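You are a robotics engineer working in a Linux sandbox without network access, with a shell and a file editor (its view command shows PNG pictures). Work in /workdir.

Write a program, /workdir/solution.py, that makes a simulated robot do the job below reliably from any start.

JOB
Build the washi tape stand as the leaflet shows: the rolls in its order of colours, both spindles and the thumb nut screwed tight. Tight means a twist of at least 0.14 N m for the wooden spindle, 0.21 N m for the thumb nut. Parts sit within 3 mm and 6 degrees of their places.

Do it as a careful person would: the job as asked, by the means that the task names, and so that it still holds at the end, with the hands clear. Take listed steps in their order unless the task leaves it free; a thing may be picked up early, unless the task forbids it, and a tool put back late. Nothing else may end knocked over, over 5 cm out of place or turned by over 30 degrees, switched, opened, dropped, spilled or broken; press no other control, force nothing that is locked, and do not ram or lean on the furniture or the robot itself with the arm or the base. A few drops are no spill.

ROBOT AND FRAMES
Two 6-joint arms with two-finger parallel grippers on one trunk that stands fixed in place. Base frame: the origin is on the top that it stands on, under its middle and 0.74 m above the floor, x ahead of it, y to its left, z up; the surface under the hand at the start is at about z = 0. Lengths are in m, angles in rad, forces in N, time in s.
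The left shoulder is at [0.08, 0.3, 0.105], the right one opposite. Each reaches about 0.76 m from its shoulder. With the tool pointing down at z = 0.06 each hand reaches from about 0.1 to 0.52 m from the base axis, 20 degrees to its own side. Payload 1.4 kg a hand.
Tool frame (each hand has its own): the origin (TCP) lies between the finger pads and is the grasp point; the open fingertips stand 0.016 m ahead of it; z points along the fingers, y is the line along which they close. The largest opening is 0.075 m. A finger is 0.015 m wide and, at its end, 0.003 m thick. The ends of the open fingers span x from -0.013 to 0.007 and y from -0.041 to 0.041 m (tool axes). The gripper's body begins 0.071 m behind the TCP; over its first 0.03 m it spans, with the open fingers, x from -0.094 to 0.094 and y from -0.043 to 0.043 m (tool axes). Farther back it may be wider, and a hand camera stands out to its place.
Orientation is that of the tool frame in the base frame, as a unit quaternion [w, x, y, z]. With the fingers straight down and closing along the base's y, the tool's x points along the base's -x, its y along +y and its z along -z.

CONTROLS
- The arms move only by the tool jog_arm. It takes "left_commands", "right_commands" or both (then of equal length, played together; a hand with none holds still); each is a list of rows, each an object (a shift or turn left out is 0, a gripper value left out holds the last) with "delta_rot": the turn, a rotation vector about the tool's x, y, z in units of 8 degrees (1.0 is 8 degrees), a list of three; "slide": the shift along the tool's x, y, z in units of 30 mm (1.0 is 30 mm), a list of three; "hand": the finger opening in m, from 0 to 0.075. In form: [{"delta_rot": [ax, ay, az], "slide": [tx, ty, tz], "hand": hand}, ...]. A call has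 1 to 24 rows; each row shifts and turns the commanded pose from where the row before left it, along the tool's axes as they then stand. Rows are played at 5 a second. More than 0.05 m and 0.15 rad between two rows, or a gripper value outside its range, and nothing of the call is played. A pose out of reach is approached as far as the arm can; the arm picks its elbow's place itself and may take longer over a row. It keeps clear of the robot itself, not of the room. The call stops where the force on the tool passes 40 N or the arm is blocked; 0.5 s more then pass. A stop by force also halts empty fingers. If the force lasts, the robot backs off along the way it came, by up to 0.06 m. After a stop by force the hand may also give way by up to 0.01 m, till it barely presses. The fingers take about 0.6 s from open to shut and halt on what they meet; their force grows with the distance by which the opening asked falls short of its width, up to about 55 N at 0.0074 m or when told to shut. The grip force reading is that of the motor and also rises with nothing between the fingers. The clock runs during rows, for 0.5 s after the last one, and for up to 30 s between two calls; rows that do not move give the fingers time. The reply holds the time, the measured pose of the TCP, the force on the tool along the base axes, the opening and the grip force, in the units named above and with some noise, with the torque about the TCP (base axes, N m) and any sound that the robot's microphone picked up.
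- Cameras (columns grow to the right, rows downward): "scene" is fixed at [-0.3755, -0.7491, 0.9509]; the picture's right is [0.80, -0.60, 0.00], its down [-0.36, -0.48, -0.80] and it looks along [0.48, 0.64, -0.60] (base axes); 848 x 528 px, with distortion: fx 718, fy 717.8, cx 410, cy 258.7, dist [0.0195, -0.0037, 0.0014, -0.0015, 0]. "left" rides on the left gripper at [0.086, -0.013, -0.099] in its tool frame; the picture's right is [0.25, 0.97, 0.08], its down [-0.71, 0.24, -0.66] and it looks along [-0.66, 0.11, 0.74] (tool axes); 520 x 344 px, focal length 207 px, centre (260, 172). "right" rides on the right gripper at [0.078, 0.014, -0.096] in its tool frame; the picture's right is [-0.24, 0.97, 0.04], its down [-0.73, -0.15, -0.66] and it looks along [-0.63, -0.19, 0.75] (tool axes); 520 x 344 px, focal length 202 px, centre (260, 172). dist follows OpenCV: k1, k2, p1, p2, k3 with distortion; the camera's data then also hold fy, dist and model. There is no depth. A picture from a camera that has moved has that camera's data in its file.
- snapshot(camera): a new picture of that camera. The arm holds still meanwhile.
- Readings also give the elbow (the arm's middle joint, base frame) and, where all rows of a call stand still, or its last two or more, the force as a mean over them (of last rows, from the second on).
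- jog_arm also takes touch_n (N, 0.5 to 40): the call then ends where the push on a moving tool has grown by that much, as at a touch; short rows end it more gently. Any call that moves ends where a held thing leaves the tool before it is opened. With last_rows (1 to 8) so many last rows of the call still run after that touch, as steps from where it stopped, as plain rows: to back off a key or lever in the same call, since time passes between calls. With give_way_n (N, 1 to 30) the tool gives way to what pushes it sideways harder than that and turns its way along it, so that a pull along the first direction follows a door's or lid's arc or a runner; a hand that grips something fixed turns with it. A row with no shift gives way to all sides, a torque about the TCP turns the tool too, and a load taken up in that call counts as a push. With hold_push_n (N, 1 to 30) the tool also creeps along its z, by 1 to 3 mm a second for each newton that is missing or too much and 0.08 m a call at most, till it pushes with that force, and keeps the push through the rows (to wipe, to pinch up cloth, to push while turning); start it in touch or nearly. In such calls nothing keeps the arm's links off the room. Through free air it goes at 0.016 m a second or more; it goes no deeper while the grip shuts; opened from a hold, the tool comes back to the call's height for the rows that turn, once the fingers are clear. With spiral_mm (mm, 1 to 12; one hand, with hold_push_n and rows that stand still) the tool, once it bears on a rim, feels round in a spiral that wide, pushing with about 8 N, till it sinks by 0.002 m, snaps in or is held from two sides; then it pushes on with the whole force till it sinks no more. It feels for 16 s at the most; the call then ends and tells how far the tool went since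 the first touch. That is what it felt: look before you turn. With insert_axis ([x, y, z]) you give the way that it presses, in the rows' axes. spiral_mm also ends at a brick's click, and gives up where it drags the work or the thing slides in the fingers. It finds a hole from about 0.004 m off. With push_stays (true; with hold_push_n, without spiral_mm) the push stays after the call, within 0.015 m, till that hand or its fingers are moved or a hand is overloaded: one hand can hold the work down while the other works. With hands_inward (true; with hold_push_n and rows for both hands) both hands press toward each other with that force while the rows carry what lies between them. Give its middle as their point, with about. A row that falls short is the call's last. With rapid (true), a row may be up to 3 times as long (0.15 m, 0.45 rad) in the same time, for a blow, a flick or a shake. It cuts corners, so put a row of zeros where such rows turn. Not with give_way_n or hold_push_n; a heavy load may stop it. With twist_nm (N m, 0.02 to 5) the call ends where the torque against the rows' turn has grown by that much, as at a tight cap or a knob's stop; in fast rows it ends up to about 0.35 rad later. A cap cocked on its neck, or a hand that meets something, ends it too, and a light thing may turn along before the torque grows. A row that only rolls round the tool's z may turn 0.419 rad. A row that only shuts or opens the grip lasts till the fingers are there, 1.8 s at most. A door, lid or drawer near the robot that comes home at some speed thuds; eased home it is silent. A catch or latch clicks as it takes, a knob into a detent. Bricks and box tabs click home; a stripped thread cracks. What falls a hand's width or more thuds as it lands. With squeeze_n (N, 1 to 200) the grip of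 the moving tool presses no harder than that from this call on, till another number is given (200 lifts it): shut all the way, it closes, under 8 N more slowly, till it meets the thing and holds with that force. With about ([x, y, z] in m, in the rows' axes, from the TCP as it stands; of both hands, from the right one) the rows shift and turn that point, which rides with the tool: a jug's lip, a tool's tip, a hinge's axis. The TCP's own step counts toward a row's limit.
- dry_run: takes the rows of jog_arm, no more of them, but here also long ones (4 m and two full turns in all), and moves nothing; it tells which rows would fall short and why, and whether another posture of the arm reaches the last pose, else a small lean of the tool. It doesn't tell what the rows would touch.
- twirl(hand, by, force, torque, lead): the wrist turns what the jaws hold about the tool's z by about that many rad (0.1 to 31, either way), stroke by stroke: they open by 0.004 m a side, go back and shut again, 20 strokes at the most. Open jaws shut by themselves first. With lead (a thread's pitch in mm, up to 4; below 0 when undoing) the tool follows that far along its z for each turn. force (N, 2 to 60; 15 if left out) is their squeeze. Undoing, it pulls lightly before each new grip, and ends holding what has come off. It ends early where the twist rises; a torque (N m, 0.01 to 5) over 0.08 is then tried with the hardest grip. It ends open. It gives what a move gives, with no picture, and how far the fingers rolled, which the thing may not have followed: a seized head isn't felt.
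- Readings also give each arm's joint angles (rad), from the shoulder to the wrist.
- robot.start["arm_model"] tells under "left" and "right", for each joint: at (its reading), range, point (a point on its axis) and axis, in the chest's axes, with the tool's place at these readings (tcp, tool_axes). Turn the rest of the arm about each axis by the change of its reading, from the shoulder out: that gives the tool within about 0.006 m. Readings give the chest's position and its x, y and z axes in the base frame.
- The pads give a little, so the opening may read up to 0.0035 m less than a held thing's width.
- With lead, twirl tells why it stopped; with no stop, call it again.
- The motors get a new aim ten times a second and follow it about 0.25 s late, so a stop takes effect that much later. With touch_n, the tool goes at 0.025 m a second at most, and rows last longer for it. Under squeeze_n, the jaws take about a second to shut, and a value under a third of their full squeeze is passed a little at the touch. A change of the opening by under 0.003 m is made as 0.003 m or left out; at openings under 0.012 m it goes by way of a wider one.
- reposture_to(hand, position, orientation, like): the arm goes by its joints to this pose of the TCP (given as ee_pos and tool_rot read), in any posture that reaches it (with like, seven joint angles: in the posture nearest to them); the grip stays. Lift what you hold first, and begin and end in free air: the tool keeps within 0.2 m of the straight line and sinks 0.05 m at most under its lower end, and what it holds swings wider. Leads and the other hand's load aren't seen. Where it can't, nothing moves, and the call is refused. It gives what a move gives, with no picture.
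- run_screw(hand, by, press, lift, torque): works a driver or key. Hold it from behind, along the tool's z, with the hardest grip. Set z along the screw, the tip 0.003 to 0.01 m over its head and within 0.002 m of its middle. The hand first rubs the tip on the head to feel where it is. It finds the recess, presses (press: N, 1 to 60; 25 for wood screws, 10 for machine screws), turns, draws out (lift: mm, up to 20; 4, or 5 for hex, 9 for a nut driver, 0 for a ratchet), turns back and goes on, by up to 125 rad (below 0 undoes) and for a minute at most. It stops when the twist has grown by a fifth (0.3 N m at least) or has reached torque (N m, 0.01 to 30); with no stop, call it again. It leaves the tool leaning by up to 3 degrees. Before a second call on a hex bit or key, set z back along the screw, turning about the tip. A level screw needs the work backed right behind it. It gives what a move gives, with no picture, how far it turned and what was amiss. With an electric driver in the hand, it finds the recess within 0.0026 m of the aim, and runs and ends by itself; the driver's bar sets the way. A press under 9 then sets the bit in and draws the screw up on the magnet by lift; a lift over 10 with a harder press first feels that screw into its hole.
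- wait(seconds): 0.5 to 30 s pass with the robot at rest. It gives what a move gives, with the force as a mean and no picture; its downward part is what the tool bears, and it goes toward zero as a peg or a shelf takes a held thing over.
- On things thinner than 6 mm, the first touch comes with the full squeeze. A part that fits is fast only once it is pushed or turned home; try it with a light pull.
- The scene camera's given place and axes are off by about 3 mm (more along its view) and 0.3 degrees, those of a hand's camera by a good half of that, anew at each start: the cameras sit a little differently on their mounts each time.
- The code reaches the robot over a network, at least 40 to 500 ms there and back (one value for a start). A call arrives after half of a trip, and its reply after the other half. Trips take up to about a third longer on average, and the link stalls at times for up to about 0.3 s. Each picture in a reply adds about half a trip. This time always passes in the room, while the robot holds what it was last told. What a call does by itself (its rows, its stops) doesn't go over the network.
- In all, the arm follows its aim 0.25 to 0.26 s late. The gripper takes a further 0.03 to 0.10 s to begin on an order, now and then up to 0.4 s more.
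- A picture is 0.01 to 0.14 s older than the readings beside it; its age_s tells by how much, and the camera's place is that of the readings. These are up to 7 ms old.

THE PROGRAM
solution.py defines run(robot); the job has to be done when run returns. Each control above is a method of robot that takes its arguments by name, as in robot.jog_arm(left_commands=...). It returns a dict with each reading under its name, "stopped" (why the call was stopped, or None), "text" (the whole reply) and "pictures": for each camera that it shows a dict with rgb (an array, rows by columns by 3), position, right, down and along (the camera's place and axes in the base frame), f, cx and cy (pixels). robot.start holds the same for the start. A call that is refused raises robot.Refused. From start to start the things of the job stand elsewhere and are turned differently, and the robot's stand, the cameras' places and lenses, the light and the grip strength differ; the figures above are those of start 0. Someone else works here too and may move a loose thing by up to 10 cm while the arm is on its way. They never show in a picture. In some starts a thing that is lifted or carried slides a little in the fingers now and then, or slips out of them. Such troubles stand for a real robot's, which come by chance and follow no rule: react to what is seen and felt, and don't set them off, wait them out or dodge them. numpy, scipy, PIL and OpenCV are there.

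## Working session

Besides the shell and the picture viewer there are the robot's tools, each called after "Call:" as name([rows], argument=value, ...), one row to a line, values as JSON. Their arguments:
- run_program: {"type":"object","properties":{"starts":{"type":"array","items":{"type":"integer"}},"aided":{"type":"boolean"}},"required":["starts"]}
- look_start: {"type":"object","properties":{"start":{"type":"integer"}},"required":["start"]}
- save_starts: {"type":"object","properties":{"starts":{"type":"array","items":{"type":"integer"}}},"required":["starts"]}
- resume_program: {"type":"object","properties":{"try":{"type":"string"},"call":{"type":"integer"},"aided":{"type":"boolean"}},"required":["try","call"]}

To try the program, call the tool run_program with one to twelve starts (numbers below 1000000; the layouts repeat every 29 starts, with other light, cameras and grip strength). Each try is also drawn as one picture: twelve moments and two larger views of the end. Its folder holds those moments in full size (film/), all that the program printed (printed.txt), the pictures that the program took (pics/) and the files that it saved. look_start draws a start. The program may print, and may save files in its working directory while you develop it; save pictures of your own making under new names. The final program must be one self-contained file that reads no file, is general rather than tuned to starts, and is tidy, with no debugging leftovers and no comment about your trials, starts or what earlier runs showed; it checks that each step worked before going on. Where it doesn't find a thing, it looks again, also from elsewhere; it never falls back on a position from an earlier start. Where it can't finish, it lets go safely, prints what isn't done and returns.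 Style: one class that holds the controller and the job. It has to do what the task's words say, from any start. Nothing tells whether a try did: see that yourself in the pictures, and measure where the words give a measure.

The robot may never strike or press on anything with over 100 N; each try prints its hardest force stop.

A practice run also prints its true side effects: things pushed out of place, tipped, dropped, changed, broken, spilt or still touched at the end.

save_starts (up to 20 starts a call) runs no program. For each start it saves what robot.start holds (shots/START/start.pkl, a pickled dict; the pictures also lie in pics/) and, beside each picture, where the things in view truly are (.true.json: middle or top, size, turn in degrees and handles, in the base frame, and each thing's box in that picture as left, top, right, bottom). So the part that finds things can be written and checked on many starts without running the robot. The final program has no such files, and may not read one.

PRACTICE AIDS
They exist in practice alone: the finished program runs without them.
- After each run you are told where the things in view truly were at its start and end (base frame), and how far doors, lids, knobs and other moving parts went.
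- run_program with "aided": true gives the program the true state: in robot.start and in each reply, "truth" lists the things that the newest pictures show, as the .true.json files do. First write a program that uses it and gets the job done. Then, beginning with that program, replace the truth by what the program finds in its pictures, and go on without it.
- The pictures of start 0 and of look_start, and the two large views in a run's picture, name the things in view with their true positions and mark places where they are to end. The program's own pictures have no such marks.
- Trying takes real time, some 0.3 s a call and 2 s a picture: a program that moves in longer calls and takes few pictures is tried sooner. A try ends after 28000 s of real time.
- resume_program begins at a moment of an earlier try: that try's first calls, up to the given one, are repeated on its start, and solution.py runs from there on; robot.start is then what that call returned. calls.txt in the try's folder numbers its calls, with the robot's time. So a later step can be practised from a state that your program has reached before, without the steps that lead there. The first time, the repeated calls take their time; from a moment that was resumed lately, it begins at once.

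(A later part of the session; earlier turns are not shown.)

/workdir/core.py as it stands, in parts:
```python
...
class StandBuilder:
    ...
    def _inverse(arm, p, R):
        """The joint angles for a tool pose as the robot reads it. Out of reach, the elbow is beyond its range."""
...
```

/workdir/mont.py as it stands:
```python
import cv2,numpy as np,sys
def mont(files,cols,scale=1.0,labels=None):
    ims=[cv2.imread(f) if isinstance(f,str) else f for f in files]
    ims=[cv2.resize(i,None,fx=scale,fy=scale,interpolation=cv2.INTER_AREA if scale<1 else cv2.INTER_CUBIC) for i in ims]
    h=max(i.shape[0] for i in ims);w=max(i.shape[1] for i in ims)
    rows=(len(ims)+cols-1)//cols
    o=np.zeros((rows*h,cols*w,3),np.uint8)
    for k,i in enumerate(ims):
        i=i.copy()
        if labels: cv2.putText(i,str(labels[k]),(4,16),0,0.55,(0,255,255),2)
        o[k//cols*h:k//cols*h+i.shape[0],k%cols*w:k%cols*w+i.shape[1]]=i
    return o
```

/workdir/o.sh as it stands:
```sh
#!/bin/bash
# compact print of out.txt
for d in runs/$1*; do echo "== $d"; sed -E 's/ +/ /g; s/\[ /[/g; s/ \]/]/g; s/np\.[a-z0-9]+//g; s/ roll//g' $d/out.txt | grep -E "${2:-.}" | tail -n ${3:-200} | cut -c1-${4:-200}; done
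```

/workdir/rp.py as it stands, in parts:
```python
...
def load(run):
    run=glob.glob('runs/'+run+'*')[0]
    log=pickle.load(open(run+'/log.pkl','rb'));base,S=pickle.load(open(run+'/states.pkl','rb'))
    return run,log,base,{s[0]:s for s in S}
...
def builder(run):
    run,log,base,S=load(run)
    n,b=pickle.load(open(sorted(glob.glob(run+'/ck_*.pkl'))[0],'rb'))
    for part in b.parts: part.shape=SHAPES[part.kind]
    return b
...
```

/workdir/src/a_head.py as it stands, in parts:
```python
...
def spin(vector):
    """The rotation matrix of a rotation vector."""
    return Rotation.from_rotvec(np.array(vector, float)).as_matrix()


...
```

```bash
cd /workdir && ./o.sh 023_start149 'plan' 200 110 | head -20; ./o.sh 023_start165 '^(#|TEXT )6[2-5]' 30 150
```

```text
== runs/023_start149
#28 48s plan left spindle left cost 8.32 0.51 2.82 tilt 60.00 0 via ([0.14 -0.12 0.00] 1.00)
#46 95s plan left spindle left cost 3.25 0.21 2.80 tilt 0.00 0 via None
#177 300s plan right spindle left cost 9.29 1.89 2.55 tilt 52.00 0 via ([0.24 -0.09 0.00] 1.00)
#178 300s plan right spindle left cost 9.31 1.89 2.55 tilt 60.00 0 via ([0.16 -0.12 0.00] 1.00)
#179 300s plan right spindle left cost 10.23 1.89 2.55 tilt 80.00 0 via ([0.14 -0.11 0.01] 0.00)
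#180 300s plan right spindle left cost 10.50 1.89 2.55 tilt 90.00 0 via ([0.14 -0.11 0.01] 0.00)
#181 300s plan right spindle left cost 10.53 1.89 2.55 tilt -90.00 0 via ([0.22 -0.04 0.01] 0.00)
#182 300s plan right spindle left cost 10.63 1.89 2.55 tilt -80.00 0 via ([0.27 0.15 0.01] 0.00)
#183 300s plan right spindle left cost 10.74 1.89 2.55 tilt -100.00 0 via ([0.22 -0.04 0.01] 0.00)
#184 300s plan right spindle left cost 10.74 1.89 2.55 tilt 70.00 0 via ([0.14 -0.11 0.01] 0.00)
#185 300s plan right spindle left cost 11.22 1.89 2.55 tilt -70.00 0 via ([0.27 0.15 0.01] 0.00)
#196 317s plan right spindle left cost 10.05 2.05 2.68 tilt 60.00 0 via ([0.16 -0.12 0.00] 1.00)
#197 317s plan right spindle left cost 10.35 2.05 2.68 tilt 52.00 0 via ([0.16 -0.12 0.00] 1.00)
#198 317s plan right spindle left cost 11.22 2.05 2.68 tilt 80.00 0 via ([0.38 -0.01 0.01] 0.00)
#199 317s plan right spindle left cost 11.26 2.05 2.68 tilt 90.00 0 via ([0.14 -0.11 0.01] 0.00)
#200 317s plan right spindle left cost 11.40 2.05 2.68 tilt -90.00 0 via ([0.22 -0.04 0.01] 0.00)
#201 317s plan right spindle left cost 11.67 2.05 2.68 tilt 70.00 0 via ([0.14 -0.11 0.01] 0.00)
#202 317s plan right spindle left cost 11.92 2.05 2.68 tilt -100.00 0 via ([0.20 0.15 0.01] 0.00)
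#203 317s plan right spindle left cost 11.93 2.05 2.68 tilt -80.00 0 via ([0.12 -0.14 0.01] 0.00)
== runs/023_start165
#62 110s set down [140.2 103.4 -0.4] [0.01 0.00 1.00] [0.00 0.10 0.60]
#63 111s plan left spindle left cost 2.37 0.21 2.16 tilt 0.00 0 via None
#65 115s look 7 base 0.81 ()
#621 894s stroke 7 3.91 z 93.89 twist 0.03 [1.7 0.6 1.3] (T [267.0 48.0 85.0] 177 0)
#624 899s look 4 base 0.84 ()
TEXT 626 ['stopped in row 24 (right hand): the torque grew by the amount asked; the commanded pose is now the measured one']
#626 907s stop stopped in row 24 (right hand): the torque grew by the amount asked; the commanded pose is no
#626 907s stroke 8 2.92 z 93.69 twist -0.03 [-2.2 -0.1 -0.1] (T [267.0 48.0 84.0] 22 0)
#639 919s not tightened [0.20 0.23 0.21 0.29 0.37 0.38 0.20 0.18 0.27 0.20]
#642 922s look 4 base 0.82 ()
#642 922s settle 0 [-2.4 2.8 0.1]
TEXT 645 ['stopped in row 3 (right hand): the torque grew by the amount asked; the commanded pose is now the measured one']
#645 926s stop stopped in row 3 (right hand): the torque grew by the amount asked; the commanded pose is now
#645 926s stroke 9 0.14 z 93.56 twist -0.04 [-0.5 1.2 3.1] (T [267.0 49.0 84.0] 1 0)
#651 932s tightened [0.21 0.44 0.59]
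#654 934s look 7 base 0.96 ()
#654 934s MOUNTED thumb nut [-0.2 0.6 93.8] (T [267.0 49.0 84.0] 0 0) (T [267.0 49.0 -8.0] 173 0)
```

```bash
cd /workdir && for s in 167 145 147 148; do echo $s; awk '/== STEP/{printf "%s %s:", $5, $6} /lined up/{printf "L"} /MOUNTED/{printf " "}' runs/023_start$s/out.txt; echo; done;  ./o.sh 023_start145 'lined|first|push|plan' 400 130 | head -50
```

```text
167
left spindle:LLLLLLLLL right spindle:L brass tube:L red roll:LL teal roll:L orange roll:LLL blue roll:L yellow roll:L purple roll:L green roll:LLLL pink roll:L keeper bar:L thumb nut:LL 
145
left spindle:LL right spindle:LLLLLLL brass tube:L red roll:L teal roll:L orange roll:L blue roll:LL yellow roll:LL purple roll:L green roll:L pink roll:L keeper bar:LL thumb nut:L 
147
left spindle:L right spindle:L brass tube:LLLLL red roll:L teal roll:LL orange roll:LLLLL blue roll:L yellow roll:L purple roll:L green roll:L pink roll:L keeper bar:L thumb nut:LL 
148
left spindle:LLLL right spindle:L brass tube:L red roll:L teal roll:LLL orange roll:L blue roll:L yellow roll:L purple roll:L green roll:L pink roll:L keeper bar:L thumb nut:L 
== runs/023_start145
#28 52s plan left spindle left cost 10.56 1.25 3.15 tilt -115.00 0 via ([0.20 -0.15 0.01] 0.00)
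#45 103s plan left spindle right cost 7.47 0.27 3.14 tilt -52.00 0 via ([0.19 0.12 0.00] 1.00)
#67 140s plan left spindle left cost 3.37 0.22 3.14 tilt 0.00 0 via None
#84 170s lined up 4 ([-0.1 0.0 30.9] [0.03 0.30])
#85 171s first ([0.0 2.6 28.2] [0.03 0.30]) [-1.3 0.2 1.7]
#86 176s push 3.00 22 0.00 sunk -0.51 ([0.6 4.1 28.7] [-0.20 0.55]) [1.3 -0.9 2.0] 0.02
#87 181s push 4.00 22 -2.09 sunk -0.10 ([0.6 3.5 28.8] [0.37 0.69]) [1.8 -1.6 3.5] 0.03
#88 182s push -7.00 1 0.00 sunk -9.86 ([0.3 4.9 38.7] [-0.11 0.23]) [0.5 0.2 -1.1] -0.05
#96 193s lined up 4 ([-0.3 0.0 29.3] [0.07 0.23])
#97 194s first ([0.3 0.7 25.8] [0.39 0.23]) [-2.0 -0.4 1.3]
#98 199s push 3.00 22 0.00 sunk -0.22 ([-0.3 0.4 26.0] [-0.18 0.32]) [-0.1 -1.7 0.0] 0.03
#99 204s push 4.00 22 -1.83 sunk 0.84 ([-0.3 -1.5 25.2] [0.89 0.32]) [-3.2 2.1 -1.1] 0.05
#100 206s push -7.00 1 0.00 sunk -1.31 ([-0.4 -2.5 26.5] [1.00 0.31]) [-0.2 1.1 -3.3] -0.01
#199 380s plan right spindle right cost 7.66 1.70 2.54 tilt 45.00 0 via ([0.14 -0.04 0.00] 1.00)
#215 413s plan right spindle left cost 2.78 0.23 2.55 tilt -7.00 0 via None
#236 442s lined up 3 ([0.1 0.6 30.9] [0.02 0.34])
#237 443s first ([0.7 1.7 26.1] [0.26 0.13]) [-0.20 0.40 0.60]
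#238 449s push 3.00 22 0.00 sunk -0.50 ([0.9 2.8 26.6] [-0.38 0.51]) [2.6 -1.8 3.8] 0.03
#239 454s push 4.00 22 -2.88 sunk -0.13 ([0.0 1.6 26.8] [0.09 0.05]) [1.1 -1.8 2.6] 0.04
#240 455s push -7.00 1 0.00 sunk -5.53 ([0.7 0.3 32.3] [0.42 0.13]) [-1.6 0.6 -1.7] 0.01
#252 472s lined up 6 ([0.1 -0.2 30.2] [0.27 0.34])
#253 473s first ([0.2 0.7 24.9] [0.53 0.03]) [-1.6 1.8 -1.2]
#254 478s push 3.00 22 0.00 sunk -0.86 ([2.2 3.8 25.8] [-0.75 0.91]) [2.7 -2.2 3.0] 0.01
#255 484s push 4.00 22 -2.88 sunk -0.05 ([2.7 5.5 25.8] [-0.51 0.15]) [3.3 -3.2 2.7] 0.02
#256 485s push -7.00 1 0.00 sunk -9.62 ([5.0 5.8 35.4] [-0.21 0.34]) [-2.8 2.2 -1.4] -0.01
#268 502s lined up 6 ([0.0 0.2 29.7] [-0.46 -0.07])
#269 503s first ([-0.6 -0.3 24.3] [0.04 -0.49]) [-0.70 0.80 0.20]
#270 508s push 3.00 22 0.00 sunk 0.40 ([0.9 2.9 23.9] [-0.62 0.35]) [1.9 -2.5 1.6] -0.03
#271 514s push 4.00 22 -2.88 sunk 0.15 ([0.9 3.3 23.8] [-0.62 0.31]) [2.7 -2.9 2.6] 0.05
#272 515s push -7.00 1 0.00 sunk -8.66 ([2.4 1.4 32.4] [0.04 0.47]) [-2.6 2.9 -1.5] 0.00
#284 532s lined up 6 ([-0.9 0.8 29.8] [-0.46 0.13])
#285 533s first ([-0.2 1.5 25.0] [-0.09 -0.07]) [-0.30 0.90 -0.60]
#286 538s push 3.00 22 0.00 sunk 2.10 ([0.8 1.9 22.9] [-0.01 0.18]) [2.4 -1.6 0.9] 0.01
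#287 543s push 4.00 22 -2.88 sunk 0.90 ([-0.5 2.1 22.0] [-0.40 -0.16]) [-0.50 -1.00 0.10] 0.01
#288 544s push -7.00 1 0.00 sunk -7.21 ([1.8 -0.6 29.2] [0.29 0.35]) [-1.9 2.0 -0.9] 0.01
#289 545s push -7.00 1 0.00 sunk -7.06 ([1.2 -0.4 36.3] [0.12 0.07]) [0.30 0.10 0.90] -0.02
#297 558s lined up 3 ([0.1 -1.7 29.1] [-0.42 -0.82])
#298 559s first ([1.2 0.0 23.8] [-0.28 -0.93]) [-0.40 0.10 0.10]
#299 564s push 3.00 22 0.00 sunk -0.11 ([2.0 3.7 23.9] [-0.6 1.0]) [2.0 -2.3 2.2] 0.05
#300 570s push 4.00 22 -2.88 sunk 0.05 ([4.3 6.2 23.9] [-0.92 0.87]) [0.1 -1.3 2.9] 0.01
#301 571s push -7.00 1 0.00 sunk -10.11 ([5.9 5.5 34.0] [0.36 0.49]) [-2.9 1.6 -1.3] -0.01
#312 587s lined up 6 ([0.8 1.3 29.7] [0.18 0.04])
#313 588s first ([0.7 2.3 24.5] [0.63 -0.33]) [0.00 -0.50 0.50]
#314 593s push 3.00 22 0.00 sunk 0.88 ([2.5 6.9 23.7] [-0.44 0.82]) [1.9 -2.9 1.8] 0.03
#316 603s push 4.00 22 -3.14 sunk -0.01 ([4.6 10.5 23.7] [-1.0 0.9]) [1.0 -0.3 1.5] 0.04
#317 604s push -7.00 1 0.00 sunk -7.91 ([7.1 9.9 31.6] [0.28 0.41]) [-2.3 2.1 -1.5] 0.02
#318 606s push -7.00 1 0.00 sunk -7.66 ([6.5 12.1 39.3] [-0.09 -0.03]) [-1.9 3.0 -2.2] -0.01
#329 621s lined up 4 ([-1.7 -0.1 29.9] [0.11 -0.27])
#330 622s first ([-1.2 1.4 27.6] [-0.00 -0.30]) [-1.2 0.9 -0.2]
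```

```bash
cd /workdir && export OMP_NUM_THREADS=1; cat > jl.py <<'E'
"""joint log against the integrated commanded pose: jl.py run first last"""
from rp import *
run=sys.argv[1];b=builder(run);_,log,base,S=load(run);lo,hi=int(sys.argv[2]),int(sys.argv[3])
def pose(r,a):
    w,x,y,z=r[a+'_tool_rot'];return np.array(r[a+'_ee_pos']),Rotation.from_quat([x,y,z,w]).as_matrix()
C={a:pose(log[0][2],a) for a in b.arms};Q={a:b._inverse(b.arms[a],*C[a]) for a in C}
for n,(name,k,r) in enumerate(log):
    if name!='jog_arm': continue
    a='left' if 'left_commands' in k else 'right';p,R=C[a]
    for row in k[a+'_commands']:
        p=p+R@np.array(row.get('slide',[0,0,0]))*0.03;R=R@spin(np.array(row.get('delta_rot',[0,0,0]))*np.radians(8))
    C[a]=pose(r,a) if r['stopped'] else (p,R)
    q=b._inverse(b.arms[a],*pose(r,a));c=b._inverse(b.arms[a],*C[a])
    if lo<=n+base<=hi: print(n+base,len(k[a+'_commands']),'q',*['%.2f'%x for x in q[1:4]],'dq',*['%d'%x for x in (q-Q[a])*1e3],'| cmd-q',*['%d'%x for x in (c-q)*1e3])
    Q[a]=q
E
python3 jl.py 023_start145 228 272; python3 - <<'E'
import pickle,glob,sys
sys.path.insert(0,'/workdir')
from dev import *
for s in (145,147,148,167,153,165,169):
    f=sorted(glob.glob(f'/workdir/runs/023_start{s}/ck_*.pkl'),key=lambda f:int(f.split('_')[-1][:-4]))
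    print(s,*[(pickle.load(open(x,'rb'))[1].left.lag*1e3).round(0) for x in (f[1],f[2],f[-1])])
E
```

```text
228 1 q 0.37 1.62 1.02 dq 0 1 0 0 -1 0 | cmd-q 6 -2 20 -7 0 -13
229 3 q 0.36 1.51 1.15 dq -4 -10 -108 129 0 -1 | cmd-q 10 -27 0 10 1 -11
230 12 q 0.61 1.10 1.34 dq -701 246 -404 190 89 856 | cmd-q 4 12 -9 6 7 -5
232 1 q 0.61 1.15 1.30 dq 5 0 44 -41 3 5 | cmd-q 9 -12 10 -15 11 -8
234 1 q 0.61 1.15 1.29 dq -1 1 0 -5 -3 -3 | cmd-q 7 14 -4 -9 4 -9
235 1 q 0.61 1.15 1.30 dq 0 0 -2 6 1 2 | cmd-q 6 0 -1 7 0 -15
236 1 q 0.61 1.15 1.30 dq -1 0 0 -2 0 -1 | cmd-q 8 1 -3 -11 1 -11
237 1 q 0.62 1.14 1.29 dq 1 12 -1 -5 0 1 | cmd-q 5 17 -2 -10 1 -14
238 22 q 0.61 1.16 1.27 dq -2 -13 19 -18 1 0 | cmd-q 4 -2 6 -11 1 -18
239 22 q 0.55 1.26 1.35 dq 95 -61 95 79 -198 -2786 | cmd-q 0 -2 11 1 16 -19
240 1 q 0.55 1.23 1.38 dq 0 2 -26 27 -4 2 | cmd-q 0 -16 -7 9 -1 -23
241 24 q 0.53 1.10 1.42 dq -92 -15 -137 39 197 2773 | cmd-q 2 14 -6 -14 13 -5
242 1 q 0.62 1.09 1.35 dq 6 82 -7 -73 2 8 | cmd-q 7 9 -1 -15 3 -11
244 1 q 0.61 1.15 1.29 dq 3 -3 66 -51 11 3 | cmd-q 10 -25 10 -15 11 -10
246 1 q 0.61 1.15 1.30 dq 0 0 0 1 0 0 | cmd-q 6 -26 0 -3 1 -14
247 1 q 0.61 1.15 1.30 dq -1 -4 0 1 -3 -3 | cmd-q 6 -24 0 -3 4 -11
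248 1 q 0.60 1.15 1.29 dq -4 -4 1 -5 0 0 | cmd-q 4 -21 -2 -10 1 -15
249 1 q 0.60 1.15 1.30 dq 1 -1 0 6 0 -1 | cmd-q 4 -21 0 5 1 -12
250 1 q 0.60 1.15 1.29 dq 0 1 -4 -5 0 1 | cmd-q 6 -8 3 -13 1 -16
251 1 q 0.61 1.15 1.30 dq 1 0 0 8 0 0 | cmd-q 4 -7 0 4 1 -14
252 1 q 0.60 1.15 1.30 dq -1 0 0 -3 -1 -1 | cmd-q 7 -6 0 -13 3 -12
253 1 q 0.62 1.15 1.29 dq 0 12 1 -6 1 1 | cmd-q 6 12 -2 -10 0 -16
254 22 q 0.60 1.18 1.25 dq 0 -21 30 -36 0 0 | cmd-q 2 -9 5 -2 2 -18
255 23 q 0.56 1.24 1.35 dq 82 -39 61 98 -206 -2798 | cmd-q 1 -15 16 6 11 -20
256 1 q 0.57 1.19 1.40 dq -1 11 -57 47 -6 -1 | cmd-q -1 6 1 7 -5 -23
257 24 q 0.52 1.11 1.42 dq -72 -51 -78 19 208 2663 | cmd-q -1 9 0 -10 3 -9
258 2 q 0.60 1.10 1.34 dq -3 87 -5 -83 0 135 | cmd-q 7 12 -11 -7 6 -9
260 1 q 0.60 1.15 1.30 dq 3 -6 46 -38 16 5 | cmd-q 8 -14 5 -8 5 -8
262 1 q 0.60 1.15 1.30 dq -5 3 3 0 -3 -2 | cmd-q 10 8 -5 -2 4 -11
263 1 q 0.60 1.15 1.29 dq -1 -2 0 -5 1 0 | cmd-q 6 -18 -2 -11 0 -15
264 1 q 0.60 1.15 1.30 dq 3 3 -5 4 0 0 | cmd-q 8 -8 4 -6 0 -13
265 1 q 0.60 1.15 1.30 dq 2 0 0 0 0 0 | cmd-q 9 -5 -1 -1 0 -14
266 1 q 0.60 1.15 1.30 dq 0 0 0 0 0 0 | cmd-q 10 -5 -1 -1 0 -14
267 1 q 0.60 1.15 1.30 dq 0 0 0 0 0 0 | cmd-q 11 -5 -1 -1 0 -14
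268 1 q 0.60 1.15 1.30 dq 0 0 0 0 0 0 | cmd-q 11 -5 -1 -1 0 -14
269 1 q 0.61 1.15 1.29 dq -1 11 3 -3 0 -2 | cmd-q 7 14 -4 -11 1 -11
270 22 q 0.60 1.17 1.27 dq -6 -9 17 -26 -5 -7 | cmd-q 3 -15 12 -5 -4 -17
271 23 q 0.54 1.27 1.34 dq 82 -67 106 71 -211 -2802 | cmd-q -1 -4 1 15 12 -17
272 1 q 0.55 1.23 1.39 dq -1 8 -48 46 -9 -1 | cmd-q -1 17 -17 16 -1 -23
145 [ 3. 10.  8. 10.  8.  6.] [ 3. 13.  6.  9.  7.  6.] [ 6. 16.  9. 11.  7.  6.]
147 [ 4. 13.  9.  8.  7.  5.] [ 5. 10. 10.  9.  6.  5.] [ 3. 15. 11.  8.  5.  5.]
148 [ 5. 12.  8.  9. 10.  6.] [ 4. 12.  7. 10. 10.  5.] [ 4. 13. 10. 11. 10.  6.]
167 [ 4. 16. 12.  9.  8.  7.] [ 5. 14. 11. 10.  6.  8.] [ 5. 13.  9.  9.  8.  6.]
153 [ 5.  9. 10.  7.  8.  6.] [ 3.  9. 10.  8. 10.  8.] [ 4.  9. 10.  9. 11.  7.]
165 [ 4. 10.  8.  8.  8.  8.] [4. 9. 9. 7. 8. 7.] [ 3. 13.  9. 11.  9.  6.]
169 [ 6.  9.  7. 11. 10.  9.] [ 6. 10.  9. 10.  9.  6.] [ 5. 11.  9. 10.  9.  6.]
```

```bash
cd /workdir && export OMP_NUM_THREADS=1; cat > lu.py <<'E'
"""per attempt: believed and true offset from the seat in radial/tangential/up terms"""
import pickle,glob,re,sys,numpy as np
for d in sorted(sum((glob.glob('runs/'+x+'*') for x in sys.argv[1].split()),[])):
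    try: log=pickle.load(open(d+'/log.pkl','rb'));base=pickle.load(open(d+'/states.pkl','rb'))[0]
    except Exception: continue
    B=[];cur=None
    for _,_,r in log:
        cur=([t for t in r.get('truth') or [] if 'stand base' in t['name']]+[cur])[0];B.append(cur)
    o=[]
    for l in open(d+'/out.txt'):
        m=re.match(r'#\d+ \S+ == STEP (\w+) (\w+)',l)
        if m: key=m[2] if m[2]!='roll' else m[1]+' dotty';nm=m[1][:3]
        m=re.match(r'#(\d+) \S+ (lined up|first|push)([^(]*)\(\[([^]]*)\]',l)
        if not m or not re.search(sys.argv[2],key): continue
        n=int(m[1])-base;w=np.array(m[4].split(),float);k=n
        while log[k][0]!='jog_arm': k-=1
        side=1 if 'left_commands' in log[k][1] else -1
        b=B[n];a=np.radians(b['yaw']);ax=np.array([[np.cos(a),np.sin(a)],[-np.sin(a),np.cos(a)]]);c=np.array(b['centre'][:2])
        T=[t for t in log[n][2].get('truth') or [] if key in t['name']]
        if m[2]=='lined up': o.append('\n%s %s #%d'%(d[-3:],nm,n+base))
        if not T: continue
        e=np.array(log[k][2][('left' if side>0 else 'right')+'_ee_pos']);t=min(T,key=lambda t:np.linalg.norm(e-t['centre']))
        loc=ax@(t['centre'][:2]-c);loc[0]-=round(loc[0]/.048)*.048
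        u=e[:2]-[.06,.3*side];u/=np.linalg.norm(u);M=np.array([u,[-u[1],u[0]]])@ax.T
        tz=(t['foot_top_z'][0]-b['foot_top_z'][0])*1e3
        if m[2]=='push' and float(m[3].split()[0])<0: o.append(' pull%.0f'%-float(m[3].split()[-1]));continue
        o.append(' %s b(%.1f %.1f %.0f)t(%.0f %.0f %.0f)'%(m[2][0].upper(),*M@w[:2],w[2],*M@loc*1e3,tz))
    print(''.join(o),end='')
E
python3 lu.py '023_start145 023_start148 023_start167' spindle
```

```text
145 lef #84 L b(-0.0 0.1 31)t(-0 1 29) F b(2.3 1.1 28)t(2 1 26) P b(4.0 1.3 29)t(4 2 27) P b(3.4 1.0 29)t(3 1 27) pull10
145 lef #96 L b(-0.1 0.3 29)t(-0 1 27) F b(0.8 0.0 26)t(-1 -0 24) P b(0.2 0.4 26)t(0 0 24) P b(-1.5 -0.4 25)t(1 -1 24) pull1
145 rig #236 L b(0.5 0.3 31)t(1 -0 31) F b(1.8 0.5 26)t(3 -0 27) P b(2.8 1.0 27)t(3 0 27) P b(1.3 1.0 27)t(3 -2 27) pull6
145 rig #252 L b(-0.1 -0.2 30)t(0 -2 32) F b(0.7 0.3 25)t(1 -2 27) P b(4.3 0.6 26)t(4 -2 26) P b(6.0 1.2 26)t(8 -0 27) pull10
145 rig #268 L b(0.2 0.1 30)t(1 -2 32) F b(-0.6 0.3 24)t(1 -2 28) P b(2.8 1.1 24)t(3 -1 26) P b(3.2 1.3 24)t(4 -1 27) pull9
145 rig #284 L b(0.1 1.2 30)t(-0 -3 33) F b(1.0 1.1 25)t(0 -2 29) P b(2.0 0.6 23)t(1 -3 27) P b(1.4 1.7 22)t(4 2 27) pull7 pull7
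145 rig #297 L b(-1.3 -1.1 29)t(-1 -4 32) F b(0.8 -0.9 24)t(1 -4 27) P b(4.1 0.7 24)t(4 -2 26) P b(7.5 0.4 24)t(8 0 27) pull10
145 rig #312 L b(1.5 0.2 30)t(2 -1 32) F b(2.2 0.9 24)t(3 -1 27) P b(7.0 2.3 24)t(7 1 26) P b(11.1 2.8 24)t(12 1 26) pull8 pull8
145 rig #329 L b(-1.1 1.3 30)t(0 1 31) F b(0.4 1.8 28)t(1 1 30) P b(-0.5 -0.0 22)t(-1 -1 24) P b(0.2 3.7 22)t(-1 -1 23) pull-0
148 lef #112 L b(-0.3 -0.5 29)t(-2 -3 29) F b(2.0 -0.4 25)t(1 -4 26) P b(2.8 -1.2 26)t(2 -6 26) P b(-6.6 -3.7 27)t(-6 -1 26) pull6 pull6
148 lef #123 L b(0.5 0.2 31)t(-2 -4 31) F b(1.9 -0.0 25)t(-0 -3 26) P b(3.6 -0.8 26)t(1 -6 26) P b(-5.0 -5.4 26)t(-4 -4 26) pull7
148 lef #133 L b(0.8 -0.7 30)t(-0 -6 31) F b(0.6 -0.8 25)t(-0 -6 26) P b(3.6 -0.2 25)t(2 -7 26) P b(-3.3 -4.1 25)t(-1 -1 26) pull7 pull6
148 lef #146 L b(0.4 1.2 31)t(-1 -4 31) F b(-0.7 1.4 25)t(-1 -4 26) P b(0.6 4.6 23)t(0 -1 24) P b(-4.0 -5.6 22)t(0 -1 23) pull1
148 rig #261 L b(-0.4 0.3 31)t(0 -0 29) F b(0.8 -0.1 27)t(2 -0 26) P b(0.2 0.4 25)t(0 -0 24) P b(-0.4 2.1 25)t(0 -0 23) pull0
167 lef #70 L b(0.4 0.0 31)t(0 -2 33) F b(1.6 0.2 30)t(1 -3 33) P b(4.4 0.5 33)t(3 -4 34) P b(4.0 -0.0 31)t(2 -1 33) pull9
167 lef #85 L b(0.3 -0.5 30)t(-2 -4 31) F b(0.9 -0.4 27)t(-1 -4 29) P b(3.5 -0.7 26)t(1 -5 27) P b(5.3 -1.0 24)t(2 -1 27) pull11
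167 lef #95 L b(0.6 -0.4 29)t(-1 -4 31) F b(3.1 -1.3 27)t(2 -4 29) P b(7.8 -1.7 26)t(6 -5 27) P b(8.8 -2.6 24)t(7 -3 27) pull8 pull9
167 lef #109 L b(0.5 1.0 31)t(-1 -2 32) F b(3.3 0.9 28)t(1 -2 29) P b(6.8 1.7 26)t(5 -3 27) P b(7.6 -0.5 25)t(5 -1 27) pull7 pull4
167 lef #125 L b(1.1 -0.4 31)t(-1 -5 34) F b(3.0 -0.7 27)t(1 -5 30) P b(6.6 -0.3 25)t(4 -6 27) P b(9.4 -3.5 24)t(5 -4 28) pull9
167 lef #140 L b(-0.0 0.4 27)t(-2 -3 29) F b(1.7 0.3 24)t(-0 -3 27) P b(4.1 0.8 25)t(2 -3 27) P b(5.6 -1.9 24)t(4 -2 27) pull5 pull7
167 lef #158 L b(-0.4 -0.3 31)t(-2 -3 34) F b(0.8 -0.1 24)t(1 -3 27) P b(4.5 -0.2 25)t(1 -7 27) P b(8.4 -3.6 25)t(4 -4 27) pull9
167 lef #175 L b(2.4 -1.8 30)t(1 -7 32) F b(3.1 -1.5 25)t(3 -7 28) P b(7.5 -2.3 25)t(6 -7 27) P b(10.1 -4.8 24)t(7 -5 27) pull7 pull7
167 lef #192 L b(2.3 1.9 28)t(1 -3 30) F b(3.1 1.7 24)t(1 -2 28) P b(5.4 2.8 24)t(3 -4 27) P b(4.1 0.0 20)t(-0 0 24) pull2
167 rig #410 L b(0.4 0.3 30)t(-0 0 30) F b(0.0 0.1 25)t(1 1 25) P b(0.6 0.6 26)t(-0 0 24) P b(0.3 -2.1 25)t(-0 0 24) pull1
```

```bash
cd /workdir && export OMP_NUM_THREADS=1; ./o.sh 023_start148 '^#(9[5-9]|10[0-9]|11[0-9]) .*(look|seized)' 8;  ./o.sh 023_start167 '^#([5-8][0-9]) .*(look|seized)' 8; ./o.sh 023_start145 '^#(2[2-8][0-9]) .*(look|seized)' 9
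```

```text
== runs/023_start148
#96 168s look 7 base None ()
#100 172s seized 27.10 [17.2 0.0 56.2] [-1.5 2.1 -0.5]
#103 177s look 6 base 0.71 () held 0.90 [18.1 0.2 57.8] [-22.4 -0.3]
#105 178s look 6 base 0.89 () held 0.89 [17.6 -0.0 57.9] [-22.5 -0.3]
#119 200s look 7 base 0.82 () held 0.82 [17.3 0.2 57.8] [-21.5 -0.2]
== runs/023_start167
#51 96s look 7 base 0.83 ()
#53 98s look 6 base 0.89 ()
#59 103s seized 26.80 [22.1 0.0 53.5] [-0.20 0.10 0.20]
#62 108s look 6 base 0.92 () held 0.79 [21.5 -0.1 54.3] [-26.3 -0.1]
#64 109s look 5 base 0.93 () held 0.69 [21.2 0.4 54.6] [-26.5 -0.1]
#76 127s look 5 base 0.94 () held 0.78 [21.2 0.5 54.5] [-26.6 -0.2]
#78 129s look 6 base 0.83 () held 0.71 [20.6 0.1 55.3] [-26.6 -0.2]
== runs/023_start145
#228 432s seized 27.10 [4.5 0.0 58.4] [-0.6 1.5 0.8]
#231 437s look 8 base 0.96 () held 0.85 [4.1 -0.0 58.8] [-6.6 0.2]
#233 438s look 7 base 0.96 () held 0.81 [3.8 0.2 58.8] [-6.4 0.2]
#243 462s look 8 base 0.96 () held 0.89 [3.4 0.2 60.1] [-7.2 0.2]
#245 464s look 7 base 0.96 () held 0.88 [3.3 0.4 59.9] [-6.9 0.3]
#259 492s look 8 base 0.95 () held 0.86 [2.8 0.4 61.3] [-7.4 0.4]
#261 494s look 7 base 0.96 () held 0.83 [3.8 0.8 61.7] [-6.9 0.3]
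#275 522s look 8 base 0.96 () held 0.80 [1.5 0.6 63.1] [-6.9 0.4]
#277 523s look 8 base 0.96 () held 0.84 [1.2 0.4 62.9] [-6.3 0.4]
```

```bash
cd /workdir && export OMP_NUM_THREADS=1; python3 ov.py '023_start148:103,105 023_start167:76,78 023_start145:275,277' 2 1.5 120 0 400 150
```

```text
(no output)
```

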